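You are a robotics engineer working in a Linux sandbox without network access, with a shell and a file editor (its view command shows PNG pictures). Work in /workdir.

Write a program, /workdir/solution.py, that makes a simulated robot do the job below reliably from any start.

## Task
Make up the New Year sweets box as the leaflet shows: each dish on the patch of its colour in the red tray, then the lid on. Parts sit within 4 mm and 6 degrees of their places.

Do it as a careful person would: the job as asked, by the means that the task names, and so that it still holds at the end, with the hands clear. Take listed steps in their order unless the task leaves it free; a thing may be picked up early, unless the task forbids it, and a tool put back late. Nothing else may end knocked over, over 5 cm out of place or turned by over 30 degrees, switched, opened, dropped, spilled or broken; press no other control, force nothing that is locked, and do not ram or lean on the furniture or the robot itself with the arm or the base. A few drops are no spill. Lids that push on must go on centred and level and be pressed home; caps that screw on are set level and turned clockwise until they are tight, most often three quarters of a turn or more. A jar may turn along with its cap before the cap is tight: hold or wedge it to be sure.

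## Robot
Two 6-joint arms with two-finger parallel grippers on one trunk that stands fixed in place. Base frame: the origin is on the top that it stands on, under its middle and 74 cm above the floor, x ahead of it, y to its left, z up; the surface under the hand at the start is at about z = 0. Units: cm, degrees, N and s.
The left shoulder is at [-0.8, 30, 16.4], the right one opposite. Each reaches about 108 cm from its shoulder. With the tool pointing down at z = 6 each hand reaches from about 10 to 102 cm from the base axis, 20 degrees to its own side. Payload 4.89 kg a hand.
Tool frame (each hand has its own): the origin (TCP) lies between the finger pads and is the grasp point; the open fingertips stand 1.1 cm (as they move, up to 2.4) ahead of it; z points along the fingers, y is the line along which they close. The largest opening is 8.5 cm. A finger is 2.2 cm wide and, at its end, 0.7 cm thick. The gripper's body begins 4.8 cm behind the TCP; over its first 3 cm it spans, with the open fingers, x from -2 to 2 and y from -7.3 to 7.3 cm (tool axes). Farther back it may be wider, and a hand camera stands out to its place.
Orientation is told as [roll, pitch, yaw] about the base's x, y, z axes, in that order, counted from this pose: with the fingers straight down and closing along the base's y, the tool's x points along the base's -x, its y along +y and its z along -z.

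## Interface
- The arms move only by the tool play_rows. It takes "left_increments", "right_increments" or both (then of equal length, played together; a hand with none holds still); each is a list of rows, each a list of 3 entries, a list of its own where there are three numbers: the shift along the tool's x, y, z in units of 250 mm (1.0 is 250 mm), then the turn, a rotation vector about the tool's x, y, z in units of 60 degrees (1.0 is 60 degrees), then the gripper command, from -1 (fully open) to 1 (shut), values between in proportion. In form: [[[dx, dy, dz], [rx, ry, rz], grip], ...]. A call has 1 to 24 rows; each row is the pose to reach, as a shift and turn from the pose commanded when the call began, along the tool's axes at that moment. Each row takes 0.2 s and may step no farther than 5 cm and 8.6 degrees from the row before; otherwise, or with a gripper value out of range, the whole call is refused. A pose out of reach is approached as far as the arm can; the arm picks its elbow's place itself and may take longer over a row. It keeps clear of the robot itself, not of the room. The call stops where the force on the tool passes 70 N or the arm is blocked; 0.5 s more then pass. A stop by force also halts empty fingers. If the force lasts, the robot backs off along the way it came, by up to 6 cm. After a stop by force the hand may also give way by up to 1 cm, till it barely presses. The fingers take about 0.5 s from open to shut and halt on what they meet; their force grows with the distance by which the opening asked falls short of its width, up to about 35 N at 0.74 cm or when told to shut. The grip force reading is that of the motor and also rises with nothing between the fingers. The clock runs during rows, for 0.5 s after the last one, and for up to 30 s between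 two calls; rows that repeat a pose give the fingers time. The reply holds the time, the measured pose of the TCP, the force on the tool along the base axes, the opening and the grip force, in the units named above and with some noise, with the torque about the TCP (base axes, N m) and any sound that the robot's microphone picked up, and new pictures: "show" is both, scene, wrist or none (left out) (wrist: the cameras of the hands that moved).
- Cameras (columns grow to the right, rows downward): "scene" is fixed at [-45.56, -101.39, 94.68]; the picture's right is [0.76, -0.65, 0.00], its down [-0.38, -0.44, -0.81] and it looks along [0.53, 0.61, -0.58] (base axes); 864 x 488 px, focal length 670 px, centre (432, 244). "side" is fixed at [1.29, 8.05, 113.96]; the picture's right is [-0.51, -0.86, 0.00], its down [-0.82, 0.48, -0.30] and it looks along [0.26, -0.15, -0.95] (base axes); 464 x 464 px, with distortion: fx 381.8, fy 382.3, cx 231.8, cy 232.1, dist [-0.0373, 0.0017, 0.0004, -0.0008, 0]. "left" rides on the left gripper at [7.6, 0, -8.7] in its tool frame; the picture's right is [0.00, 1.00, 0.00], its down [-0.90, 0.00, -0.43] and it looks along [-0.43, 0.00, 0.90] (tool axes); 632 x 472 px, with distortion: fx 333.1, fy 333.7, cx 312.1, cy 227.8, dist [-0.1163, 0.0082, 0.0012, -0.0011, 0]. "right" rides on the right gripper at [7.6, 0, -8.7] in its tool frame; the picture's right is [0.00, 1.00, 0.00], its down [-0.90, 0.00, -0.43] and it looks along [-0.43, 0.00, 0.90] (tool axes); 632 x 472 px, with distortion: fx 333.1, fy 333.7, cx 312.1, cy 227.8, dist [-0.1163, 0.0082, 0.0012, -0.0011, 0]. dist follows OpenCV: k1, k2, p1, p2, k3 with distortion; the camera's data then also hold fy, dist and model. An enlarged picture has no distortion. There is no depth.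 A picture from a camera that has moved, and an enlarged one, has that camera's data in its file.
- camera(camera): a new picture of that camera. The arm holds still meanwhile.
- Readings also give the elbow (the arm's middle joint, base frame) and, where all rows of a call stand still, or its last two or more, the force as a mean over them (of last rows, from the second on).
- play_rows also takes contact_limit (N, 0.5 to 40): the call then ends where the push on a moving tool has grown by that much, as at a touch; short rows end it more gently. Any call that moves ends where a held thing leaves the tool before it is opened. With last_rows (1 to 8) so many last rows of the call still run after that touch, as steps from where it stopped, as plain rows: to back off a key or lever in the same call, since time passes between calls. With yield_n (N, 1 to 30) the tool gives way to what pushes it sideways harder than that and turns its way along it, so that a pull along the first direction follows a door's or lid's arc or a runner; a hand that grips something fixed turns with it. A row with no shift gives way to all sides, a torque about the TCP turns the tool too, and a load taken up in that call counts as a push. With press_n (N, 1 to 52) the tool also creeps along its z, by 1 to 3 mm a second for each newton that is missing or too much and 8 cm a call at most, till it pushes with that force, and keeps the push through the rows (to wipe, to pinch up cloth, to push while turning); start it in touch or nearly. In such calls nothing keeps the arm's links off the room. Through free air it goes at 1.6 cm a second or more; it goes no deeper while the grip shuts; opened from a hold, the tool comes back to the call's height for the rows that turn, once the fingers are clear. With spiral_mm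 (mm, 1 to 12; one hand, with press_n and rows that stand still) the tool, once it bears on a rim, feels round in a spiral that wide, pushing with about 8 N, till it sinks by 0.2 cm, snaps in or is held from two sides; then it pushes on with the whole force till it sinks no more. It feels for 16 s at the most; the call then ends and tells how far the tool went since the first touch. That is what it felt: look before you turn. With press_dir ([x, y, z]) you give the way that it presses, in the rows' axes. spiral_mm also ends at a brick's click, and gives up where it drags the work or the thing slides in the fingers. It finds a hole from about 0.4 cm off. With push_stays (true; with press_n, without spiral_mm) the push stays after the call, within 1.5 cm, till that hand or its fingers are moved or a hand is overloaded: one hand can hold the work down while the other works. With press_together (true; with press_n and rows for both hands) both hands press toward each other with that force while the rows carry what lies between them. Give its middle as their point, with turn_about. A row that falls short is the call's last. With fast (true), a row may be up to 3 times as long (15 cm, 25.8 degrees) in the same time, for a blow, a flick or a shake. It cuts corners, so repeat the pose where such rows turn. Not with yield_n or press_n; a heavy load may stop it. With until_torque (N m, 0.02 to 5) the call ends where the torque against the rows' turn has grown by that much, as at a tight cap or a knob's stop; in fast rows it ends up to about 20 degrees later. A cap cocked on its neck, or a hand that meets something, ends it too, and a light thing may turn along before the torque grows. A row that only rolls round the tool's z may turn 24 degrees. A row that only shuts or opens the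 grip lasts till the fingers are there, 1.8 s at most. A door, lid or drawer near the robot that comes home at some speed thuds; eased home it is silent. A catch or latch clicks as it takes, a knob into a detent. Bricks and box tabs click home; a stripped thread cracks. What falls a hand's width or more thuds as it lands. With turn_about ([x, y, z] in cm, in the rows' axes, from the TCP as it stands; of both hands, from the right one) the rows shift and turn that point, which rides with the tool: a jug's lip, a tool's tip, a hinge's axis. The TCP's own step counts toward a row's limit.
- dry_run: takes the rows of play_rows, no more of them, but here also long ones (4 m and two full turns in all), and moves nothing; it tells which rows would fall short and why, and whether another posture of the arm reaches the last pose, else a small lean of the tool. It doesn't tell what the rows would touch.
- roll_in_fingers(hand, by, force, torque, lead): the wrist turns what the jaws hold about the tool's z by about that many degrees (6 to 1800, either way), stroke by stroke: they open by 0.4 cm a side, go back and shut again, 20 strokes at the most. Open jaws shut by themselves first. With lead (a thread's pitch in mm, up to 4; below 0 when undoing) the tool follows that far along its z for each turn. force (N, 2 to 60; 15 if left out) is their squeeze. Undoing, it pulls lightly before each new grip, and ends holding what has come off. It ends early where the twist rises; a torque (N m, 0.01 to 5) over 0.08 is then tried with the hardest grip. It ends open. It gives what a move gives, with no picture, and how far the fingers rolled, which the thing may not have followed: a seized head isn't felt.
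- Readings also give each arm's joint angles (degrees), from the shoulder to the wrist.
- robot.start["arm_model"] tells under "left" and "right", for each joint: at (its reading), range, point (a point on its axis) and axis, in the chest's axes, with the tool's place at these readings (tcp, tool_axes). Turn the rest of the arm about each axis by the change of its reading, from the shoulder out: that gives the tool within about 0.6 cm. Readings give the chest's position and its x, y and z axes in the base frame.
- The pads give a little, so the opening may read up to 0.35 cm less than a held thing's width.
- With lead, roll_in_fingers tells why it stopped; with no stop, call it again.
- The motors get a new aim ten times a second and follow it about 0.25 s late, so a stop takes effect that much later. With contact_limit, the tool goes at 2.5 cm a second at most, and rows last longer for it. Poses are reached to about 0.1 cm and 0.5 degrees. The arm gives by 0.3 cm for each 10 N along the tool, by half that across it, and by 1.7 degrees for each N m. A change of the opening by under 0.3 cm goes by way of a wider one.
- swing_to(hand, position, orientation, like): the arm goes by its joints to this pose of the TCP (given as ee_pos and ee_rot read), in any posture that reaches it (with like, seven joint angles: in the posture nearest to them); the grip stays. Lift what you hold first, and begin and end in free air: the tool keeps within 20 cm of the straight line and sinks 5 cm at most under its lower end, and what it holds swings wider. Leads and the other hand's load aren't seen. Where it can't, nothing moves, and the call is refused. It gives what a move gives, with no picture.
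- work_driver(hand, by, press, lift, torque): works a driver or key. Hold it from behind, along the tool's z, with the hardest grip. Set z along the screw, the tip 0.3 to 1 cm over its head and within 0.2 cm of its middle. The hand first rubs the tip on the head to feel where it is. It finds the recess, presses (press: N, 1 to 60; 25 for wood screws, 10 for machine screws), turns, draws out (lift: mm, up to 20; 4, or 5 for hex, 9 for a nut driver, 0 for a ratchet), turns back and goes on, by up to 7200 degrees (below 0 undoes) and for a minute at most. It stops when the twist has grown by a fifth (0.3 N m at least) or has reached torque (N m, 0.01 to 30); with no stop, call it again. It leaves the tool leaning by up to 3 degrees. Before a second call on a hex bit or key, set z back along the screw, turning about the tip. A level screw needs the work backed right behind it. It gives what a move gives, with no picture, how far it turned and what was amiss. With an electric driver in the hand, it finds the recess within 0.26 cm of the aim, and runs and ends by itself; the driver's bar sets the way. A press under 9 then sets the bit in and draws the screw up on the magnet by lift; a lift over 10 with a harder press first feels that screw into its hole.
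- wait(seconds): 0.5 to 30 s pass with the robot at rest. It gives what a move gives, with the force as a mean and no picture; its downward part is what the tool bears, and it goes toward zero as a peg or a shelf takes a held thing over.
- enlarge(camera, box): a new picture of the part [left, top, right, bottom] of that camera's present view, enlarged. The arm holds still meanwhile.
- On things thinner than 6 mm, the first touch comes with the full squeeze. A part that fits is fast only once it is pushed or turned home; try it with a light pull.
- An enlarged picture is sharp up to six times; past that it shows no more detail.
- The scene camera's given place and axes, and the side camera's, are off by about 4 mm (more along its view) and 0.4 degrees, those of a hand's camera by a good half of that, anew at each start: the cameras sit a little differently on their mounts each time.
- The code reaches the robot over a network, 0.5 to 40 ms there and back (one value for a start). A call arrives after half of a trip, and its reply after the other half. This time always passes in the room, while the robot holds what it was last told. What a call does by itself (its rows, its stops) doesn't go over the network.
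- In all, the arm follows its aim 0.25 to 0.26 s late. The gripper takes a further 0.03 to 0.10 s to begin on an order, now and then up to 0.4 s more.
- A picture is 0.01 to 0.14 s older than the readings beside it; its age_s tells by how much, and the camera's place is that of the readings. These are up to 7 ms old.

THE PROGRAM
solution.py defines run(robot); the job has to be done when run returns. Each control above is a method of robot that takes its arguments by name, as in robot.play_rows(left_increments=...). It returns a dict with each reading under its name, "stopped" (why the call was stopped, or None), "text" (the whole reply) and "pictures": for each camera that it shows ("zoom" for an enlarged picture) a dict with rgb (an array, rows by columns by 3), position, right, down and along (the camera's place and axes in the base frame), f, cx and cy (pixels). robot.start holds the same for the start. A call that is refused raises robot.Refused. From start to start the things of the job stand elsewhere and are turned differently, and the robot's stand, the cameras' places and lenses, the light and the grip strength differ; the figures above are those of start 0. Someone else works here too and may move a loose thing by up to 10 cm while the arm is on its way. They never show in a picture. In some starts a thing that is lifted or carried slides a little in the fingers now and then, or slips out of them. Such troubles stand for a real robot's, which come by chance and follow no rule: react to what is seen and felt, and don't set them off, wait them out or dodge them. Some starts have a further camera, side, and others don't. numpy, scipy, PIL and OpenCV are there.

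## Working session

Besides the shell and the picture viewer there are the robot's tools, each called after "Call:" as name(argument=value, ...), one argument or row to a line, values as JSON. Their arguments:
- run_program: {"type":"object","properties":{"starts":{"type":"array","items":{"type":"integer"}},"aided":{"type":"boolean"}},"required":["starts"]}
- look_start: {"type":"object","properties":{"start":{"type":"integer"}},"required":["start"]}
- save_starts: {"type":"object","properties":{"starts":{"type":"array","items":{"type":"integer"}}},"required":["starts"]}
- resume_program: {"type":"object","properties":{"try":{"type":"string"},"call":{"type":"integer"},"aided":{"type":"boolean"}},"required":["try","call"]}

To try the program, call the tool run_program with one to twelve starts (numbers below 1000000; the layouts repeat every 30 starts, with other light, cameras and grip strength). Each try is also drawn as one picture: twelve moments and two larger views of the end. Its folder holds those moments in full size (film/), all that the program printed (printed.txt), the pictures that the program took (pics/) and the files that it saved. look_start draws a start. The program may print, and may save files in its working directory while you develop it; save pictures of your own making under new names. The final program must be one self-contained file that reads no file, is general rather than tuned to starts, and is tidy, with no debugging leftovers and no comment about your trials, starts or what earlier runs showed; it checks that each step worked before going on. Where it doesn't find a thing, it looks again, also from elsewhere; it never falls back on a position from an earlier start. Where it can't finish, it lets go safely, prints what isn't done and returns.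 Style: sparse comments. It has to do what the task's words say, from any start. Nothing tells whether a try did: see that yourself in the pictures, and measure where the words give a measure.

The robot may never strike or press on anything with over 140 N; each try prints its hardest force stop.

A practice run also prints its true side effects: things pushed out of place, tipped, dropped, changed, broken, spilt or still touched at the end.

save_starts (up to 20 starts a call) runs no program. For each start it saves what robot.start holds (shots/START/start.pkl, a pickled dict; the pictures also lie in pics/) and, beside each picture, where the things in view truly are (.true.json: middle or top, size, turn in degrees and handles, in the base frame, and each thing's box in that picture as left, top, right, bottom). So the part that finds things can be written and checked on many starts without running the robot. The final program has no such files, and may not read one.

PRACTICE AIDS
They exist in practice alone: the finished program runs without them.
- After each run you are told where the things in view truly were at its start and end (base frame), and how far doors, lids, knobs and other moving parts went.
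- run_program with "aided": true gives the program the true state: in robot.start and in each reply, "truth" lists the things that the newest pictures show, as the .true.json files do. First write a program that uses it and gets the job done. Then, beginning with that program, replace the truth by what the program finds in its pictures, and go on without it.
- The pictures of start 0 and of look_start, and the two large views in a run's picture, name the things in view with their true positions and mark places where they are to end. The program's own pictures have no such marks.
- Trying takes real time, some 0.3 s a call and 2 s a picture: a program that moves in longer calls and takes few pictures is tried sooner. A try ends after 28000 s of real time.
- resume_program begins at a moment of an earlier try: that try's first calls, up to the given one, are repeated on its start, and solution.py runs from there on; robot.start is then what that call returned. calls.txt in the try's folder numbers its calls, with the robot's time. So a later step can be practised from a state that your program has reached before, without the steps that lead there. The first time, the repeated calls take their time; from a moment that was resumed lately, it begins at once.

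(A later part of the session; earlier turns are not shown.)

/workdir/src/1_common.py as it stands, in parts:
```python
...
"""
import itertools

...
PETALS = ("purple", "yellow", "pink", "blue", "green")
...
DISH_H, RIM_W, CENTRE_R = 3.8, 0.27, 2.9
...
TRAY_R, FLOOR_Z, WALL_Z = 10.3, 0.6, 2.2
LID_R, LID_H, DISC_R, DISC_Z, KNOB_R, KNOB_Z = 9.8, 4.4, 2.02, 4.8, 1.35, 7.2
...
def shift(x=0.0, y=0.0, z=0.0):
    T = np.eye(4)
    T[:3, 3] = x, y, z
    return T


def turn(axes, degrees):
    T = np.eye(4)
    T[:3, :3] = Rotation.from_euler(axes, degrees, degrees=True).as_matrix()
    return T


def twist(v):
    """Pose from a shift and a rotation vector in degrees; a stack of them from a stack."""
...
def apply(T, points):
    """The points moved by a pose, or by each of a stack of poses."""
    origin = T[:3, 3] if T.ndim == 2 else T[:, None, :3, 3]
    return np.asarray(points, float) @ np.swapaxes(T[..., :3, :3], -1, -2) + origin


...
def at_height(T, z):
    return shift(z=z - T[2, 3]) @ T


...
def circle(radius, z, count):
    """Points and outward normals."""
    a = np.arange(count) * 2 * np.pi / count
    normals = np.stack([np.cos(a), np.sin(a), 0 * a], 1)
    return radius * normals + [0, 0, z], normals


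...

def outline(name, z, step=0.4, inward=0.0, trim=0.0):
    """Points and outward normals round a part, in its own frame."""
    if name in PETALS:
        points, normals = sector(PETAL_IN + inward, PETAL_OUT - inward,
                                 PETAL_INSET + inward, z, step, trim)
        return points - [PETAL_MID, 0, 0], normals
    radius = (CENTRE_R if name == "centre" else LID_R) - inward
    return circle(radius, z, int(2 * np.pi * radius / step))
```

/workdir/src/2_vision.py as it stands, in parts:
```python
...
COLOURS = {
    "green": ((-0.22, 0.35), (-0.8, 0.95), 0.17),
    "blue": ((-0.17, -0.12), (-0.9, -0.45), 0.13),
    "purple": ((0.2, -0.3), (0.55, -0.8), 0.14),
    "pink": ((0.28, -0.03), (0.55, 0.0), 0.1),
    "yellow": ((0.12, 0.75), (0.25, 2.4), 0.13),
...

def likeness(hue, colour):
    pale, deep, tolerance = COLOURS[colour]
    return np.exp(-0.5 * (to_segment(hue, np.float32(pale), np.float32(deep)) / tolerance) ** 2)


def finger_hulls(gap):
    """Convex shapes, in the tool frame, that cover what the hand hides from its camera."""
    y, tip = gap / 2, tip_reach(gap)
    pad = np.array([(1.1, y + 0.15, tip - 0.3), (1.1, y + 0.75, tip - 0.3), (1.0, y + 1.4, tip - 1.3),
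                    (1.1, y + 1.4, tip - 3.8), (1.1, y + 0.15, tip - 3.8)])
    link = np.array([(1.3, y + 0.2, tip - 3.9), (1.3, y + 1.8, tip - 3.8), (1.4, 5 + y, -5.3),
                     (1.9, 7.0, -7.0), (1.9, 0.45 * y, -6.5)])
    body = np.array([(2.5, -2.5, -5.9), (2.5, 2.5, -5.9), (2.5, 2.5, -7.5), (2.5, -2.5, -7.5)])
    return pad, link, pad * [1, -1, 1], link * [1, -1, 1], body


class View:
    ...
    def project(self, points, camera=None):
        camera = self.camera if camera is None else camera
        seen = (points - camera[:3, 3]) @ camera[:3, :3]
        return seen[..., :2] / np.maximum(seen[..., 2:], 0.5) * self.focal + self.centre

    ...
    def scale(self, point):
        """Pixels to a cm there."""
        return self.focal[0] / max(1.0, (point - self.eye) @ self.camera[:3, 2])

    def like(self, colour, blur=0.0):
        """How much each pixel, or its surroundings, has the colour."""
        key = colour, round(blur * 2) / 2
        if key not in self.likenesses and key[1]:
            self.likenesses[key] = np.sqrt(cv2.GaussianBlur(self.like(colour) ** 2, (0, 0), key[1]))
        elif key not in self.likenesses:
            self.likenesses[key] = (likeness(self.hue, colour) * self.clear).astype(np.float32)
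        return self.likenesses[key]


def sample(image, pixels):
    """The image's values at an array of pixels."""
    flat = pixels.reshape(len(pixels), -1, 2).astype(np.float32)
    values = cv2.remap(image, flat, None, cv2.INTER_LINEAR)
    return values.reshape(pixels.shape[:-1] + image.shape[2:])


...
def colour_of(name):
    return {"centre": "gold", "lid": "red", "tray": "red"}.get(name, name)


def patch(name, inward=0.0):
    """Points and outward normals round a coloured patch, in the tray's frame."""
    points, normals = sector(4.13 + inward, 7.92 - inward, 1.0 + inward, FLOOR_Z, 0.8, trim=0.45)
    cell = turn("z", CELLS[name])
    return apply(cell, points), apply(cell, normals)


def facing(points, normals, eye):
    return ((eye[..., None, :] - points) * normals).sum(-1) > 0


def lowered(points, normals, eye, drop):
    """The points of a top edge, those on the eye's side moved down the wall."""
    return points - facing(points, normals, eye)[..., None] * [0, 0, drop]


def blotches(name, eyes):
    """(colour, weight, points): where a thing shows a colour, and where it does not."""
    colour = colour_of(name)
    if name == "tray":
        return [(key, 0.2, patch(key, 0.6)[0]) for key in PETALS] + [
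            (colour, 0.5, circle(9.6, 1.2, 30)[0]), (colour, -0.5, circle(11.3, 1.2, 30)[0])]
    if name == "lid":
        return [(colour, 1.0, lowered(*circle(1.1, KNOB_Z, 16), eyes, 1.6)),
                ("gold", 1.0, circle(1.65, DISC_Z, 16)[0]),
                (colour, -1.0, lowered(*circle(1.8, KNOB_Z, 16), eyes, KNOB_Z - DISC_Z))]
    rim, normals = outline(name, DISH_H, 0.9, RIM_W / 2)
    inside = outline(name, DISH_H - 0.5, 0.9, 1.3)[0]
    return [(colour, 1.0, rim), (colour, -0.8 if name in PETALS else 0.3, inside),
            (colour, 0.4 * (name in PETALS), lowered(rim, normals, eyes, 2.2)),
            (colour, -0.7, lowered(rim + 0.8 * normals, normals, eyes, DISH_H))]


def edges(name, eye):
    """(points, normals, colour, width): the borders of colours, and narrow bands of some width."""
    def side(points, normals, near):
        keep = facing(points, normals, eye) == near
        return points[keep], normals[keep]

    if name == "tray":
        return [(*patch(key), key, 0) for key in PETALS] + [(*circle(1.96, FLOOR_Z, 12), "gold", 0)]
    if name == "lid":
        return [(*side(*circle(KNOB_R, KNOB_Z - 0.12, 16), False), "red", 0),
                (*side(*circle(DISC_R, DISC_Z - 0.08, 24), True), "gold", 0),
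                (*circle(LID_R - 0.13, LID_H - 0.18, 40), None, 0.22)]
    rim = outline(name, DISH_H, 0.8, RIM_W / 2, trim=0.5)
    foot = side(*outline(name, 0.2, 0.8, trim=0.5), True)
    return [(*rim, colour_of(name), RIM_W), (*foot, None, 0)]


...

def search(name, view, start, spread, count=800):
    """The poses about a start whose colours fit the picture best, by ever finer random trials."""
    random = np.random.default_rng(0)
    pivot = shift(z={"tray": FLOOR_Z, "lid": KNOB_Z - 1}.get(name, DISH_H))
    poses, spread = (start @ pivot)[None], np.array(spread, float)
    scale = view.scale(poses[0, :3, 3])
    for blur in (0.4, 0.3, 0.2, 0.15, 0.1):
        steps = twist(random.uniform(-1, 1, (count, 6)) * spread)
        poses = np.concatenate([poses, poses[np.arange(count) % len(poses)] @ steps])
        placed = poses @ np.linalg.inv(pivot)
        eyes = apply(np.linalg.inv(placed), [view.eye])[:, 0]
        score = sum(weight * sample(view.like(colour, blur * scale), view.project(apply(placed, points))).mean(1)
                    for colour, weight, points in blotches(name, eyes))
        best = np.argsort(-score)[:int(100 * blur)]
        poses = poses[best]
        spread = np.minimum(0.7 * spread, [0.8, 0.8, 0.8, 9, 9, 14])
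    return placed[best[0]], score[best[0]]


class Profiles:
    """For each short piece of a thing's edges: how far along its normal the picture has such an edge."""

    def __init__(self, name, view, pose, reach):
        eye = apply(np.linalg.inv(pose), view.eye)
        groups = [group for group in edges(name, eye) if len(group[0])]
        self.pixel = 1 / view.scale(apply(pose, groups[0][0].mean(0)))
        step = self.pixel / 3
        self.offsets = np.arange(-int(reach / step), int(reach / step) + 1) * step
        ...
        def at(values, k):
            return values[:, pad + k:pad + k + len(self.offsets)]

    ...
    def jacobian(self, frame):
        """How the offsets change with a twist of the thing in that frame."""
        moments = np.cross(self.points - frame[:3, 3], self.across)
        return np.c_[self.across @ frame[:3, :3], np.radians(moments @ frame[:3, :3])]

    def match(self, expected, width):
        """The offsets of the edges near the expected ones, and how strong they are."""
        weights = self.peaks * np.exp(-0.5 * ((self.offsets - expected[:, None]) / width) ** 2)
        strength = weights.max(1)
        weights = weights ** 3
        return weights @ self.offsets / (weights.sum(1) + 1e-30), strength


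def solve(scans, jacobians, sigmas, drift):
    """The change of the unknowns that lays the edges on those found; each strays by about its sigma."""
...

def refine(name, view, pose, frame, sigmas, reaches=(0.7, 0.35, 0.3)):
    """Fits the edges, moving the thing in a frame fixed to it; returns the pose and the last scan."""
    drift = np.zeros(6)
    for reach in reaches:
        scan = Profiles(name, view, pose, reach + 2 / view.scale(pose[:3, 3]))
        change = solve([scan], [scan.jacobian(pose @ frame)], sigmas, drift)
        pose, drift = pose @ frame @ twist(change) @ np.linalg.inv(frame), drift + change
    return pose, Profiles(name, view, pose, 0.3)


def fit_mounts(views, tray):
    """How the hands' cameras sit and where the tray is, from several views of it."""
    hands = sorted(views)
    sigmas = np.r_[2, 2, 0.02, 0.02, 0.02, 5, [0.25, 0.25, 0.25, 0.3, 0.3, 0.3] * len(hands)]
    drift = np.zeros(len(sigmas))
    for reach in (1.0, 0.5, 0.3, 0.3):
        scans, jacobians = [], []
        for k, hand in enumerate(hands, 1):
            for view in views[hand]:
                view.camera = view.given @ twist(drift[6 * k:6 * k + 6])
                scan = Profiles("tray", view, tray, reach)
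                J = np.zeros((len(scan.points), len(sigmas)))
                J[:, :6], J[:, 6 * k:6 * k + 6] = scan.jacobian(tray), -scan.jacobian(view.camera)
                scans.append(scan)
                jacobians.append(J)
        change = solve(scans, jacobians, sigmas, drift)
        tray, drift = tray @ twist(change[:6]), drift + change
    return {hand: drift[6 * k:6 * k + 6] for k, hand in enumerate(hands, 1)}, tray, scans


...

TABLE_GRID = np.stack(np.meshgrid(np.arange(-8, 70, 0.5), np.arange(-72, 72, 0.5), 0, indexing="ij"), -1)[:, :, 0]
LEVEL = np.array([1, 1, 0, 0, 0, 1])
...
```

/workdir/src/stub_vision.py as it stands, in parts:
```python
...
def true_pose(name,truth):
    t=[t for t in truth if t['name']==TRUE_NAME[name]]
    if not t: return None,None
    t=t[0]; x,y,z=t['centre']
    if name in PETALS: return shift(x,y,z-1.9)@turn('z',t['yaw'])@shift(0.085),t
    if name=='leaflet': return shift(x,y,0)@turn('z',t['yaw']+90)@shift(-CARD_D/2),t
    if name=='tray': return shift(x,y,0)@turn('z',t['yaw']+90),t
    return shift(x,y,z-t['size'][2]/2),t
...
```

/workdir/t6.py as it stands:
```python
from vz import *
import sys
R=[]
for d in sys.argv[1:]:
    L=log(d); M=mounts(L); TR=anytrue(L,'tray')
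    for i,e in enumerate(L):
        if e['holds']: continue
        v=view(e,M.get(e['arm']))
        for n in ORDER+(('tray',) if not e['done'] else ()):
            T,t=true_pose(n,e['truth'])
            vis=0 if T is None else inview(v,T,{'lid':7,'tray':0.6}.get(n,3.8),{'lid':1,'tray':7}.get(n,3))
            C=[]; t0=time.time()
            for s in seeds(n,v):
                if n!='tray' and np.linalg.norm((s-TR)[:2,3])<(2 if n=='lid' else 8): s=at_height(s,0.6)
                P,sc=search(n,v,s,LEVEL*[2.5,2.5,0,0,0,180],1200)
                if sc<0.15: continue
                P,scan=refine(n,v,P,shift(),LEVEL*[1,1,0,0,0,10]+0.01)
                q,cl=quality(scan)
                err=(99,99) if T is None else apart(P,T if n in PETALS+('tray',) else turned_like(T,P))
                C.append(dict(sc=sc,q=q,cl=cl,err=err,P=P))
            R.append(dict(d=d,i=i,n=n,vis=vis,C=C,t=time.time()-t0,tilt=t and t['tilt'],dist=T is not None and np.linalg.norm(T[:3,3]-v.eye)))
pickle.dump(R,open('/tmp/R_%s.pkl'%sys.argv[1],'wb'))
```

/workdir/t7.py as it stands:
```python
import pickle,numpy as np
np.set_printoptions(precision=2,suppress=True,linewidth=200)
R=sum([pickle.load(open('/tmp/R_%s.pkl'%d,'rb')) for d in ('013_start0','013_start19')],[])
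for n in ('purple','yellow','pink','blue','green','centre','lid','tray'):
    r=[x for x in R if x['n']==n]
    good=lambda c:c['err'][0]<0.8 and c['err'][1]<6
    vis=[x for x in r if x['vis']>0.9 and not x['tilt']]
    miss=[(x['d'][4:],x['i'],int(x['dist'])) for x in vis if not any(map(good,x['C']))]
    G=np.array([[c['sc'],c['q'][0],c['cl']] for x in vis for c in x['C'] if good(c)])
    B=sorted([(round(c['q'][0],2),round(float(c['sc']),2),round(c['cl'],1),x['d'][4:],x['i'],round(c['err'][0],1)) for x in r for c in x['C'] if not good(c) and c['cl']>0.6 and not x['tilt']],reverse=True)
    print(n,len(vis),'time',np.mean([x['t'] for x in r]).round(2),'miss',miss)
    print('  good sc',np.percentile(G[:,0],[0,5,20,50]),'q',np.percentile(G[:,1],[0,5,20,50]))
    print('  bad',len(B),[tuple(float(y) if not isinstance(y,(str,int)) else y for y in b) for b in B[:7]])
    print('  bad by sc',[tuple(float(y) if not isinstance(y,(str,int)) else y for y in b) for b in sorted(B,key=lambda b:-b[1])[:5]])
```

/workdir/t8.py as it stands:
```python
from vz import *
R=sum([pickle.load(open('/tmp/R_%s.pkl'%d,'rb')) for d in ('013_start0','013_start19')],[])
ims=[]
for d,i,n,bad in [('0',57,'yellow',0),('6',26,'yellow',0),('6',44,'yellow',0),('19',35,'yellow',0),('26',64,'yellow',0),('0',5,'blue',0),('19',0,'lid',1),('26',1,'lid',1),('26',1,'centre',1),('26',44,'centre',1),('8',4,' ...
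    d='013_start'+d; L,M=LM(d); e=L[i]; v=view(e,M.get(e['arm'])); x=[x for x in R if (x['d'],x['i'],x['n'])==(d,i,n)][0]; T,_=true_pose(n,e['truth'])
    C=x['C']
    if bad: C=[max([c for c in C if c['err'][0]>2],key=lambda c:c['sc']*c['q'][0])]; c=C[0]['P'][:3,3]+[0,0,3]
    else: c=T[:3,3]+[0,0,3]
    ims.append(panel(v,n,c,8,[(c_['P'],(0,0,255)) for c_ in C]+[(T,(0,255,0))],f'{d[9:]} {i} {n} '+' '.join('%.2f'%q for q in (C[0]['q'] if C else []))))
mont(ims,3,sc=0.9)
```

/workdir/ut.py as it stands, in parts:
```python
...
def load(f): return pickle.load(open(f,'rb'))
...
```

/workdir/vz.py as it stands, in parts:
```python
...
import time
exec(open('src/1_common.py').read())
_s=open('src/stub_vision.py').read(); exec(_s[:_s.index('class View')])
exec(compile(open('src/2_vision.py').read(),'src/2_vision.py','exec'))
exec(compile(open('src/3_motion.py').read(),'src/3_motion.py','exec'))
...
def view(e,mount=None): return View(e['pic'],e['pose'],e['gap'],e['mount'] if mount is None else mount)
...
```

View /tmp/m.png

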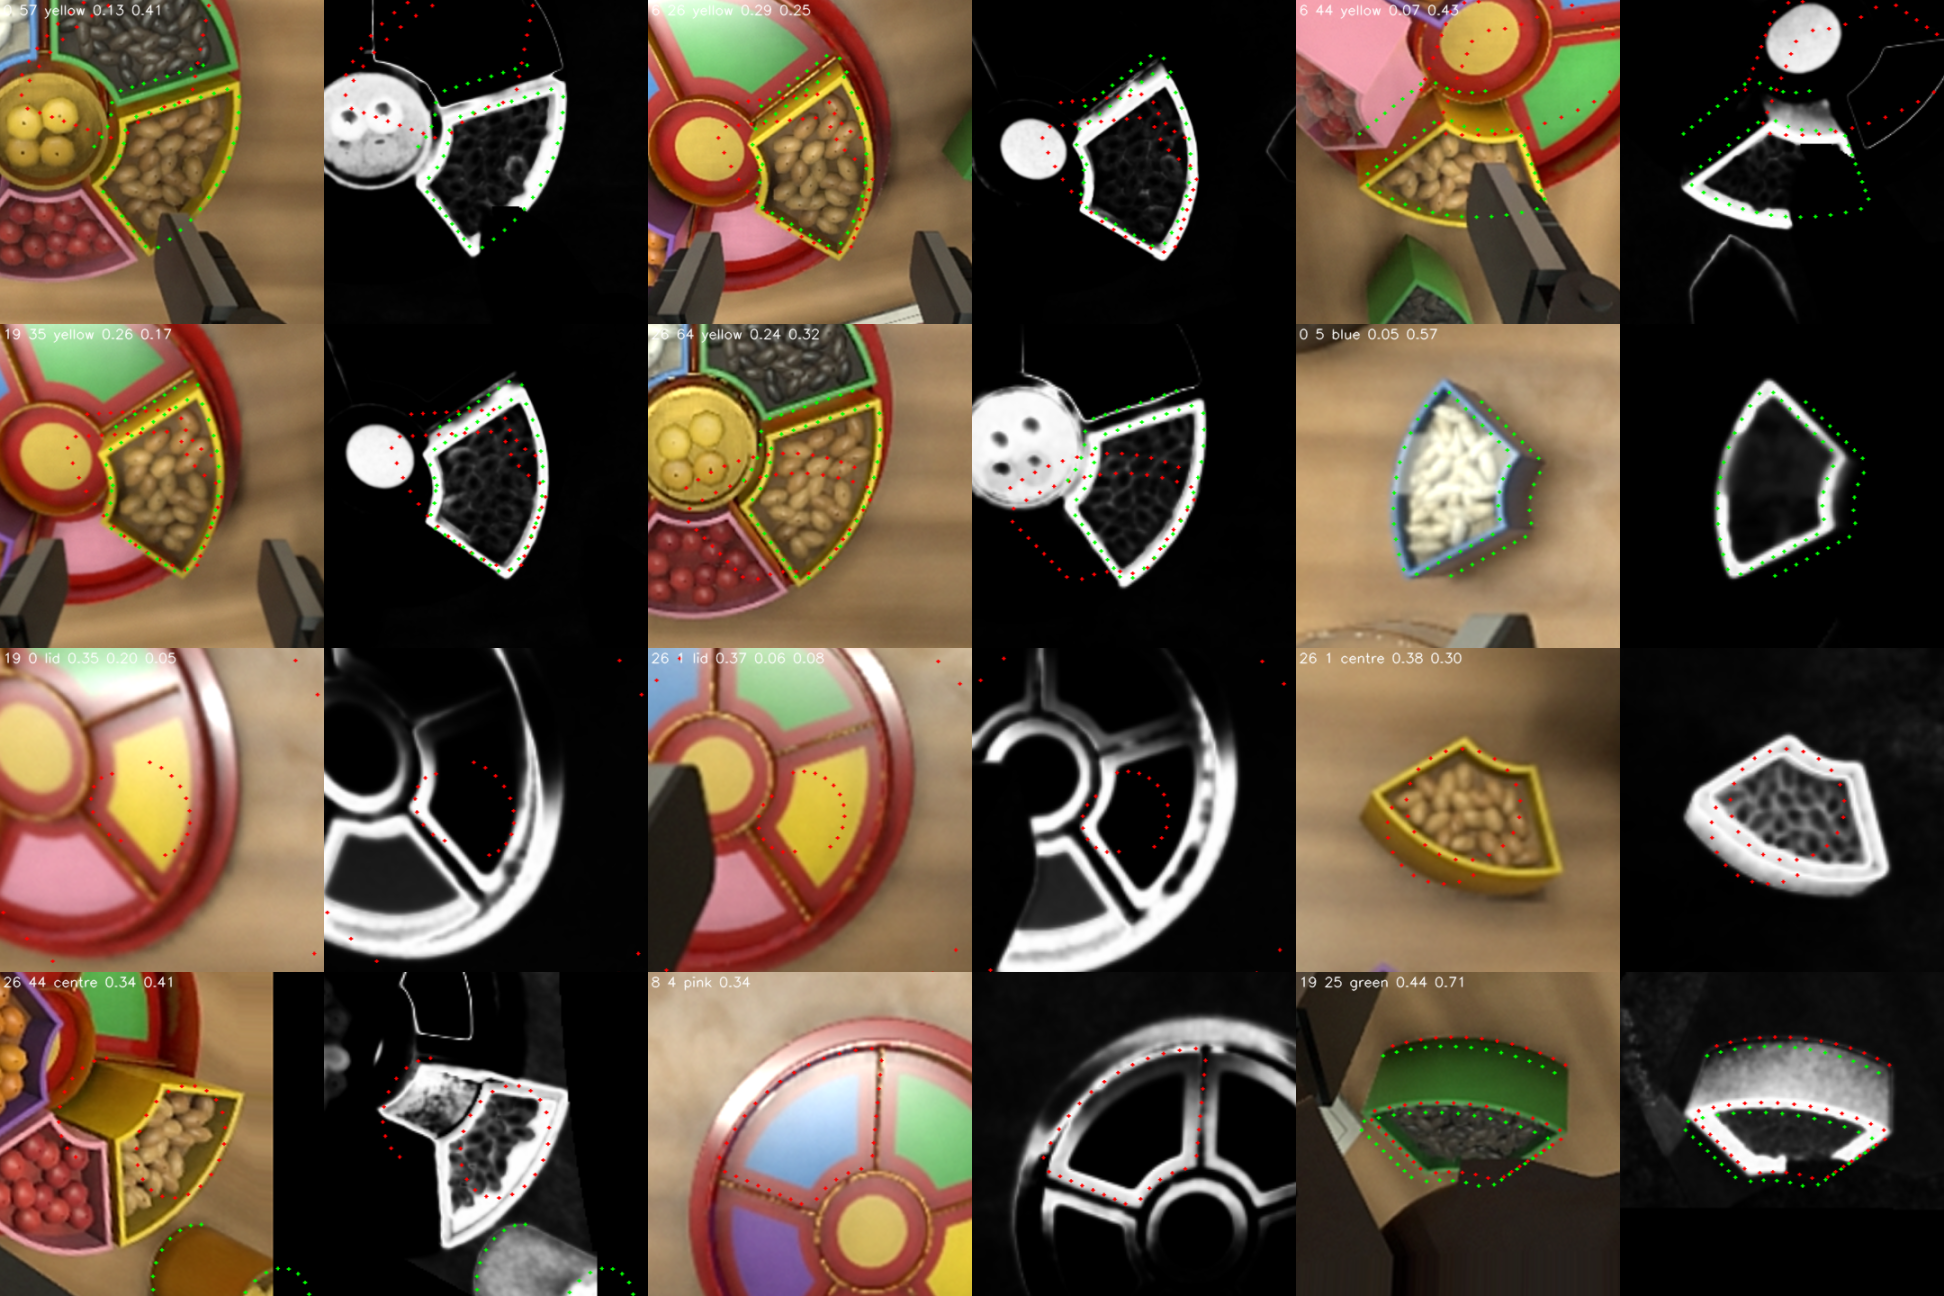

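```bash
cd /workdir; python3 - <<'E'
s=open('src/2_vision.py').read()
a=s.index('def blotches'); b=s.index('def edges')
s=s[:a]+'''def blotches(name, eyes):
    """(colour, weight, points): where a thing shows a colour, and where it does not."""
    colour = colour_of(name)
    if name == "tray":
        return [(key, 0.14, patch(key, 0.6)[0]) for key in PETALS] + [
            (colour, 0.3, circle(9.6, 1.2, 30)[0]), (colour, -0.3, circle(11.3, 1.2, 30)[0])]
    if name == "lid":
        disc = circle(1.7, DISC_Z, 16)
        return [(colour, 0.3, circle(0.5, KNOB_Z, 6)[0]),
                (colour, 0.4, lowered(*circle(1.1, KNOB_Z, 16), eyes, 1.6)),
                (colour, -0.7, lowered(*circle(1.8, KNOB_Z, 16), eyes, KNOB_Z - DISC_Z)),
                ("gold", 0.3, disc[0] * np.where(facing(*disc, eyes)[..., None], 1, [-1, -1, 1]))]
    rim, normals = outline(name, DISH_H, 0.9, RIM_W / 2)
    outside = colour, -0.5, lowered(rim + 0.8 * normals, normals, eyes, DISH_H)
    inside = outline(name, DISH_H - 0.5, 0.9, 1.3)[0]
    if name == "centre":
        return [(colour, 0.55, rim), (colour, 0.45, np.vstack([inside, inside * [0.5, 0.5, 1]])), outside]
    return [(colour, 0.75, rim), (colour, 0.25, lowered(rim, normals, eyes, 2.2)), outside, ("any", -0.7, inside)]


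'''+s[b:]
a=s.index('def search'); b=s.index('class Profiles')
s=s[:a]+'''def colour_scores(name, view, poses, blur):
    eyes = apply(np.linalg.inv(poses), [view.eye])[:, 0]
    blur = blur * view.scale(poses[0, :3, 3])
    return sum(weight * sample(view.like(colour, blur), view.project(apply(poses, points))).mean(1)
               for colour, weight, points in blotches(name, eyes))


def pivot_of(name):
    return shift(z={"tray": FLOOR_Z, "lid": DISC_Z + 1}.get(name, DISH_H))


def search(name, view, start, spread, count):
    """The pose near a start whose colours fit the picture best, by ever finer random trials."""
    random, pivot = np.random.default_rng(0), pivot_of(name)
    poses = start[None]
    for k, blur in enumerate((0.4, 0.3, 0.2, 0.2, 0.1)):
        steps = pivot @ twist(random.uniform(-1, 1, (count, 6)) * spread * 0.6 ** k) @ np.linalg.inv(pivot)
        poses = np.concatenate([poses, poses[np.arange(count) % len(poses)] @ steps])
        poses = poses[np.argsort(-colour_scores(name, view, poses, blur))[:count // 30]]
    return poses[0]


'''+s[b:]
a=s.index('def refine'); b=s.index('def fit_mounts')
s=s[:a]+'''def refine(name, view, pose, sigmas):
    """Fits the thing's edges; returns the pose and how well colours and edges then agree."""
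    drift, pivot = np.zeros(6), pivot_of(name)
    for reach in (0.6, 0.3, 0.2):
        scan = Profiles(name, view, pose, reach + 2 / view.scale(pose[:3, 3]))
        J = scan.jacobian(pose @ pivot)
        change = solve([scan], [J], np.maximum(sigmas, 1e-3), drift)
        pose, drift = pose @ pivot @ twist(change) @ np.linalg.inv(pivot), drift + change
    strength = scan.match(J @ change, scan.pixel + 0.03)[1]
    groups = [scan.clear & (scan.group == k) for k in np.unique(scan.group)]
    q = [strength[group].mean() if group.any() else 0 for group in groups]
    return pose, dict(q=q, sc=colour_scores(name, view, pose[None], 0.05)[0], cl=scan.clear[scan.group == 0].mean())


'''+s[b:]
a=s.index('TABLE_GRID =')
s=s[:a]+'''TABLE = np.stack(np.meshgrid(np.arange(-8, 70, 0.5), np.arange(-72, 72, 0.5), 0, indexing="ij"), -1)[:, :, 0]
LEVEL = np.array([1, 1, 0, 0, 0, 1])


def seeds(name, view):
    """Poses at which the table, as seen from above, looks most like the thing."""
    yaws = [0] if name in ("centre", "lid") else range(0, 360, 15)
    response = np.zeros((len(yaws),) + TABLE.shape[:2], np.float32)
    size = 24 if name == "tray" else 13
    for colour, weight, points in blotches(name, np.array([0, 0, 50.0])):
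        above = sample(view.like(colour, 1.5), view.project(TABLE + [0, 0, points[0, 2]]))
        above = cv2.GaussianBlur(above, (0, 0), 0.7)
        for k, yaw in enumerate(yaws if above.max() > 0.3 else ()):
            cells = np.round(2 * apply(turn("z", yaw), points)[:, :2]).astype(int) + size
            kernel = np.zeros((2 * size + 1,) * 2, np.float32)
            np.add.at(kernel, tuple(cells.T), weight / len(points))
            response[k] += cv2.filter2D(above, -1, kernel, borderType=cv2.BORDER_CONSTANT)
    best = response.max(0)
    tops = np.argwhere((best == cv2.dilate(best, np.ones((7, 7), np.uint8))) & (best > max(0.15, 0.6 * best.max())))
    tops = sorted(map(tuple, tops), key=lambda top: -best[top])[:4]
    return [shift(*TABLE[i, j]) @ turn("z", yaws[response[:, i, j].argmax()]) for i, j in tops]
'''
s=s.replace('''def likeness(hue, colour):
''','''def likeness(hue, colour):
''')
s=s.replace('''        if key not in self.likenesses and key[1]:
            self.likenesses[key] = np.sqrt(cv2.GaussianBlur(self.like(colour) ** 2, (0, 0), key[1]))
        elif key not in self.likenesses:
            self.likenesses[key] = (likeness(self.hue, colour) * self.clear).astype(np.float32)
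        return self.likenesses[key]
''','''        if key not in self.likenesses:
            if key[1]:
                self.likenesses[key] = np.sqrt(cv2.GaussianBlur(self.like(colour) ** 2, (0, 0), key[1]))
            elif colour == "any":
                self.likenesses[key] = np.max([self.like(name) for name in PETALS], axis=0)
            else:
                self.likenesses[key] = likeness(self.hue, colour) * self.clear
        return self.likenesses[key]
''')
a=s.index('def likeness'); b=s.index('def finger_hulls')
s=s[:a]+'''def likeness(hue, colour):
    (x, y), (far_x, far_y), tolerance = COLOURS[colour]
    dx, dy, u, v = far_x - x, far_y - y, hue[..., 0] - x, hue[..., 1] - y
    t = np.clip((u * dx + v * dy) / (dx * dx + dy * dy), 0, 1)
    return np.exp(-np.minimum(((u - t * dx) ** 2 + (v - t * dy) ** 2) / (2 * tolerance ** 2), 12))


'''+s[b:]
s=s.replace("def patch(name","@functools.cache\ndef patch(name")
open('src/2_vision.py','w').write(s)
c=open('src/1_common.py').read()
c=c.replace("import itertools","import functools\nimport itertools").replace("def outline(","@functools.cache\ndef outline(")
open('src/1_common.py','w').write(c)
t=open('t6.py').read()
a=t.index("                if n!='tray' and np"); b=t.index("                err=")
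t=t[:a]+'''                if n!='tray' and np.linalg.norm((s-TR)[:2,3])<(2 if n=='lid' else 9.5): s=at_height(s,0.6)
                P=search(n,v,s,LEVEL*[1,1,0,0,0,15],150)
                if colour_scores(n,v,P[None],0.1)[0]<0.3: continue
                P,Q=refine(n,v,P,LEVEL*[1,1,0,0,0,10])
'''+t[b:].replace("dict(sc=sc,q=q,cl=cl,","dict(**Q,")
t=t.replace("T,t=true_pose(n,e['truth'])\n","T,t=true_pose(n,e['truth'])\n            if n=='tray': T=TR\n")
t=t.replace("for i,e in enumerate(L):","for i,e in list(enumerate(L))[:int(__import__('os').environ.get('N',999))]:")
open('t6.py','w').write(t)
E
export OMP_NUM_THREADS=1 OPENBLAS_NUM_THREADS=1; N=8 python3 -m cProfile -s cumtime t6.py 013_start0 | head -40
```

```text
         1149838 function calls (1133188 primitive calls) in 28.903 seconds

   Ordered by: cumulative time

   ncalls  tottime  percall  cumtime  percall filename:lineno(function)
    515/1    0.009    0.000   28.905   28.905 {built-in method builtins.exec}
        1    0.015    0.015   28.905   28.905 t6.py:1(<module>)
       64    0.687    0.011   22.622    0.353 2_vision.py:303(seeds)
     5240   19.339    0.004   19.339    0.004 {filter2D}
       71    0.005    0.000    2.163    0.030 __init__.py:1(<module>)
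      487    0.008    0.000    2.064    0.004 2_vision.py:172(colour_scores)
       71    0.061    0.001    1.999    0.028 2_vision.py:183(search)
3145/2732    0.265    0.000    1.762    0.001 2_vision.py:90(like)
      487    0.007    0.000    1.754    0.004 {built-in method builtins.sum}
     2488    0.023    0.000    1.746    0.001 2_vision.py:175(<genexpr>)
       61    0.013    0.000    1.715    0.028 2_vision.py:263(refine)
      199    0.020    0.000    1.606    0.008 2_vision.py:197(__init__)
      817    0.005    0.000    1.480    0.002 2_vision.py:203(<genexpr>)
      618    0.188    0.000    1.475    0.002 2_vision.py:210(scan)
     3015    1.103    0.000    1.103    0.000 2_vision.py:76(project)
      657    1.060    0.002    1.060    0.002 {GaussianBlur}
    629/1    0.005    0.000    0.794    0.794 <frozen importlib._bootstrap>:1349(_find_and_load)
    627/1    0.003    0.000    0.794    0.794 <frozen importlib._bootstrap>:1304(_find_and_load_unlocked)
    600/1    0.003    0.000    0.794    0.794 <frozen importlib._bootstrap>:911(_load_unlocked)
    490/1    0.002    0.000    0.794    0.794 <frozen importlib._bootstrap_external>:1017(exec_module)
   1474/3    0.002    0.000    0.794    0.265 <frozen importlib._bootstrap>:480(_call_with_frames_removed)
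        1    0.000    0.000    0.792    0.792 vz.py:1(<module>)
     5403    0.491    0.000    0.737    0.000 <string>:40(turn)
     9087    0.662    0.000    0.733    0.000 <string>:55(apply)
        1    0.000    0.000    0.717    0.717 vz.py:15(mounts)
        1    0.006    0.006    0.618    0.618 dv.py:2(log)
       12    0.001    0.000    0.588    0.049 vz.py:8(view)
       12    0.090    0.007    0.587    0.049 2_vision.py:46(__init__)
     4056    0.526    0.000    0.526    0.000 {remap}
       80    0.458    0.006    0.477    0.006 2_vision.py:25(likeness)
       64    0.459    0.007    0.459    0.007 {imdecode}
        1    0.001    0.001    0.454    0.454 2_vision.py:277(fit_mounts)
    12308    0.439    0.000    0.439    0.000 {method 'reduce' of 'numpy.ufunc' objects}
     4032    0.027    0.000    0.436    0.000 2_vision.py:103(sample)
   500/99    0.001    0.000    0.424    0.004 {built-in method builtins.__import__}
```

```bash
cd /workdir; python3 - <<'E'
s=open('src/2_vision.py').read()
a=s.index('TABLE =')
s=s[:a]+'''TABLE = np.stack(np.meshgrid(np.arange(-8, 70, 0.8), np.arange(-72, 72, 0.8), 0, indexing="ij"), -1)[:, :, 0]
LEVEL = np.array([1, 1, 0, 0, 0, 1])


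def seeds(name, view):
    """The upright poses on the table at which the colours fit best."""
    colour, reach = {"tray": ("gold", 1), "lid": ("red", 1), "centre": ("gold", 2)}.get(name, (name, 7))
    above = sample(view.like(colour, 1.5), view.project(TABLE + pivot_of(name)[:3, 3]))
    places = TABLE[cv2.blur(above, (reach + 1,) * 2) > (0.1 if name in PETALS else 0.4)]
    if not len(places):
        return []
    yaws = [0] if name in ("centre", "lid") else range(0, 360, 20)
    poses = np.concatenate([twist(np.c_[places, np.tile([0, 0, yaw], (len(places), 1))]) for yaw in yaws])
    scores = np.concatenate([colour_scores(name, view, part, 0.4)
                             for part in np.array_split(poses, len(poses) // 3000 + 1)])
    best, least = [], max(0.15, 0.6 * scores.max())
    while len(best) < 4 and scores.max() > least:
        best.append(poses[scores.argmax()])
        scores[np.linalg.norm(poses[:, :2, 3] - best[-1][:2, 3], axis=1) < 2.0] = 0
    return best
'''
s=s.replace('''    eyes = apply(np.linalg.inv(poses), [view.eye])[:, 0]
    blur = blur * view.scale(poses[0, :3, 3])
''','''    eyes = np.einsum("nji,nj->ni", poses[:, :3, :3], view.eye - poses[:, :3, 3])
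    blur = blur * view.scale(np.median(poses[:, :3, 3], axis=0))
''')
s=s.replace("key = colour, round(blur * 2) / 2","key = colour, round(blur)")
open('src/2_vision.py','w').write(s)
E
export OMP_NUM_THREADS=1 OPENBLAS_NUM_THREADS=1; N=8 python3 -m cProfile -s tottime t6.py 013_start0 | head -20
```

```text
         1101998 function calls (1085491 primitive calls) in 15.480 seconds

   Ordered by: internal time

   ncalls  tottime  percall  cumtime  percall filename:lineno(function)
     3658    3.442    0.001    3.442    0.001 2_vision.py:76(project)
     4292    2.244    0.001    2.280    0.001 <string>:55(apply)
     4747    1.127    0.000    1.127    0.000 {remap}
    15481    1.119    0.000    1.119    0.000 {method 'reduce' of 'numpy.ufunc' objects}
      238    0.800    0.003    0.800    0.003 {GaussianBlur}
     1534    0.763    0.000    1.379    0.001 2_vision.py:124(facing)
     1109    0.733    0.001    2.087    0.002 2_vision.py:128(lowered)
       64    0.526    0.008    0.526    0.008 {imdecode}
       80    0.479    0.006    0.500    0.006 2_vision.py:25(likeness)
      657    0.235    0.000    1.832    0.003 2_vision.py:210(scan)
     1878    0.205    0.000    0.247    0.000 2_vision.py:241(match)
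       24    0.196    0.008    0.196    0.008 2_vision.py:20(chroma)
3611/3345    0.190    0.000    1.505    0.000 2_vision.py:90(like)
      848    0.176    0.000    0.176    0.000 {method 'copy' of 'numpy.ndarray' objects}
    11140    0.143    0.000    0.143    0.000 {method 'astype' of 'numpy.ndarray' objects}
```

```bash
cd /workdir; export OMP_NUM_THREADS=1 OPENBLAS_NUM_THREADS=1; (time python3 t6.py 013_start0 013_start8 013_start6) 2>&1 | tail -5 & python3 t6.py 013_start19 013_start1 013_start26 2>&1 | tail; wait; python3 t7.py
```

```text
real	1m59.839s
user	1m56.921s
sys	0m0.889s
purple 86 time 0.11 miss [('start6', 40, 20), ('start19', 3, 56)]
  good sc [0.37 0.57 0.68 0.79] q [0.36 0.49 0.57 0.67]
  bad 0 []
  bad by sc []
yellow 59 time 0.13 miss []
  good sc [0.23 0.46 0.69 0.86] q [0.26 0.39 0.6  0.69]
  bad 1 [(0.6, 0.8, 0.9, 'start0', 17, 1.3)]
  bad by sc [(0.6, 0.8, 0.9, 'start0', 17, 1.3)]
pink 47 time 0.1 miss [('start0', 63, 27), ('start19', 73, 27), ('start26', 9, 32), ('start26', 70, 26)]
  good sc [0.48 0.52 0.67 0.74] q [0.4  0.54 0.6  0.7 ]
  bad 7 [(0.24, 0.27, 1.0, 'start0', 1, 22.6), (0.2, 0.26, 1.0, 'start26', 1, 44.6), (0.17, 0.35, 1.0, 'start26', 2, 44.1), (0.15, 0.39, 1.0, 'start26', 10, 43.9), (0.14, 0.4, 1.0, 'start26', 11, 43.9), (0.12, 0.3, 1.0, 'start19', 2, 33.0), (0.1, 0.15, 1.0, 'start6', 3, 28.7)]
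  bad by sc [(0.14, 0.4, 1.0, 'start26', 11, 43.9), (0.15, 0.39, 1.0, 'start26', 10, 43.9), (0.17, 0.35, 1.0, 'start26', 2, 44.1), (0.12, 0.3, 1.0, 'start19', 2, 33.0), (0.24, 0.27, 1.0, 'start0', 1, 22.6)]
blue 36 time 0.1 miss []
  good sc [0.32 0.56 0.65 0.7 ] q [0.35 0.5  0.58 0.61]
  bad 1 [(0.25, 0.28, 0.7, 'start8', 4, 1.0)]
  bad by sc [(0.25, 0.28, 0.7, 'start8', 4, 1.0)]
green 77 time 0.23 miss [('start19', 25, 35), ('start26', 23, 29)]
  good sc [0.42 0.59 0.68 0.75] q [0.41 0.51 0.59 0.66]
  bad 1 [(0.27, 0.42, 0.8, 'start26', 23, 0.6)]
  bad by sc [(0.27, 0.42, 0.8, 'start26', 23, 0.6)]
centre 47 time 0.12 miss [('start0', 63, 24), ('start19', 73, 24), ('start26', 70, 24)]
  good sc [0.69 0.83 0.85 0.9 ] q [0.3  0.32 0.43 0.51]
  bad 320 [(0.34, 0.43, 1.0, 'start1', 2, 31.4), (0.34, 0.43, 1.0, 'start1', 2, 31.4), (0.31, 0.44, 1.0, 'start6', 3, 15.9), (0.3, 0.24, 1.0, 'start8', 1, 18.3), (0.28, 0.41, 1.0, 'start0', 5, 23.2), (0.28, 0.4, 1.0, 'start6', 3, 15.8), (0.27, 0.55, 1.0, 'start8', 5, 20.9)]
  bad by sc [(0.13, 0.62, 0.7, 'start26', 52, 1.6), (0.25, 0.6, 1.0, 'start0', 5, 19.5), (0.23, 0.6, 1.0, 'start8', 4, 20.7), (0.23, 0.6, 1.0, 'start0', 4, 19.3), (0.08, 0.57, 0.7, 'start0', 18, 1.4)]
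lid 29 time 0.19 miss []
  good sc [0.63 0.63 0.69 0.74] q [0.24 0.28 0.42 0.52]
  bad 468 [(0.54, 0.3, 1.0, 'start0', 1, 29.0), (0.48, 0.32, 1.0, 'start1', 5, 31.2), (0.47, 0.37, 1.0, 'start6', 27, 37.8), (0.45, 0.33, 1.0, 'start26', 42, 43.1), (0.42, 0.39, 1.0, 'start0', 1, 33.6), (0.42, 0.37, 1.0, 'start26', 6, 42.6), (0.42, 0.29, 1.0, 'start6', 29, 37.4)]
  bad by sc [(0.15, 0.56, 0.8, 'start26', 57, 44.5), (0.13, 0.51, 1.0, 'start26', 32, 43.4), (0.23, 0.49, 1.0, 'start19', 35, 32.9), (0.26, 0.48, 1.0, 'start6', 26, 33.4), (0.27, 0.46, 0.8, 'start1', 10, 45.5)]
tray 52 time 0.14 miss [('start19', 1, 43)]
  good sc [0.55 0.61 0.76 0.8 ] q [0.03 0.14 0.56 0.66]
  bad 0 []
  bad by sc []
```

```bash
cd /workdir; cat > t9.py <<'E'
import pickle,numpy as np
np.set_printoptions(precision=2,suppress=True,linewidth=200)
R=sum([pickle.load(open('/tmp/R_%s.pkl'%d,'rb')) for d in ('013_start0','013_start19')],[])
for n in ('lid','centre'):
    good=lambda c:c['err'][0]<0.8
    A=[(c['sc']*np.mean(c['q']),good(c),x['d'][9:],x['i'],np.r_[c['sc'],c['q'],c['cl'],c['err'][0],x['dist']]) for x in R if x['n']==n for c in x['C'] if c['cl']>0.6]
    print(n)
    for a in sorted([a for a in A if a[1]],key=lambda a:a[0])[:8]: print('  good %.2f'%a[0],*a[2:])
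    for a in sorted([a for a in A if not a[1]],key=lambda a:-a[0])[:8]: print('  bad %.2f'%a[0],*a[2:])
E
python3 t9.py; sed -i "s/^for d,i,n,bad in .*/for d,i,n,bad in [('6',40,'purple',0),('19',3,'purple',0),('26',9,'pink',0),('26',23,'green',0),('19',1,'tray',0),('8',4,'blue',0),('0',63,'pink',0),('0',63,'centre',0),('26',57,'lid',1)]:/" t8.py; python3 t8.py
```

```text
lid
  good 0.20 0 32 [ 0.61  0.18  0.43  0.39  0.67  0.25 37.52]
  good 0.20 1 6 [ 0.63  0.28  0.34  0.35  1.    0.37 56.03]
  good 0.21 1 1 [ 0.64  0.28  0.36  0.36  1.    0.36 66.4 ]
  good 0.22 1 4 [ 0.69  0.48  0.21  0.28  1.    0.16 47.58]
  good 0.24 19 69 [ 0.63  0.24  0.62  0.3   1.    0.29 20.17]
  good 0.25 19 2 [ 0.69  0.48  0.32  0.28  0.78  0.14 57.58]
  good 0.25 19 7 [ 0.74  0.44  0.31  0.26  1.    0.18 49.43]
  good 0.26 6 39 [ 0.69  0.39  0.35  0.38  1.    0.14 32.39]
  bad 0.11 26 64 [ 0.44  0.35  0.22  0.2   1.   42.16 57.03]
  bad 0.10 26 64 [ 0.37  0.33  0.27  0.18  1.   41.91 57.03]
  bad 0.10 6 27 [ 0.37  0.47  0.04  1.   37.77 44.66]
  bad 0.09 19 67 [ 0.46  0.25  0.16  0.16  1.   31.94 38.25]
  bad 0.08 26 50 [ 0.46  0.26  0.16  0.13  1.   42.93 53.32]
  bad 0.08 0 57 [ 0.4   0.17  0.26  0.18  1.   28.46 37.67]
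  bad 0.08 6 26 [ 0.48  0.26  0.11  0.12  1.   33.41 47.3 ]
  bad 0.08 0 1 [ 0.39  0.42  0.01  0.17  1.   33.6  65.31]
centre
  good 0.11 0 18 [ 0.56  0.14  0.27  0.62  0.54 34.75]
  good 0.29 26 24 [ 0.67  0.42  0.44  0.62  0.35 20.98]
  good 0.32 26 52 [ 0.75  0.43  0.42  0.67  0.28 20.77]
  good 0.32 19 28 [ 0.69  0.49  0.43  1.    0.08 30.42]
  good 0.32 19 28 [ 0.69  0.5   0.43  1.    0.09 30.42]
  good 0.32 26 52 [ 0.75  0.43  0.41  0.67  0.29 20.77]
  good 0.32 19 63 [ 0.84  0.3   0.46  1.    0.25 16.43]
  good 0.33 19 3 [ 0.83  0.44  0.36  1.    0.31 47.01]
  bad 0.14 19 73 [ 0.41  0.19  0.51  1.    1.08 24.69]
  bad 0.14 0 33 [ 0.41  0.25  0.43  0.76 29.05 56.87]
  bad 0.14 1 9 [ 0.35  0.03  0.76  1.   35.45 45.34]
  bad 0.14 26 70 [ 0.42  0.22  0.42  1.    0.84 24.36]
  bad 0.13 26 70 [ 0.42  0.2   0.45  1.    0.85 24.36]
  bad 0.13 6 20 [ 0.35  0.05  0.71  1.   42.87 52.21]
  bad 0.13 0 7 [ 0.34  0.02  0.77  1.   35.51 45.34]
  bad 0.13 19 50 [ 0.5   0.2   0.33  0.67 18.78 25.31]
```

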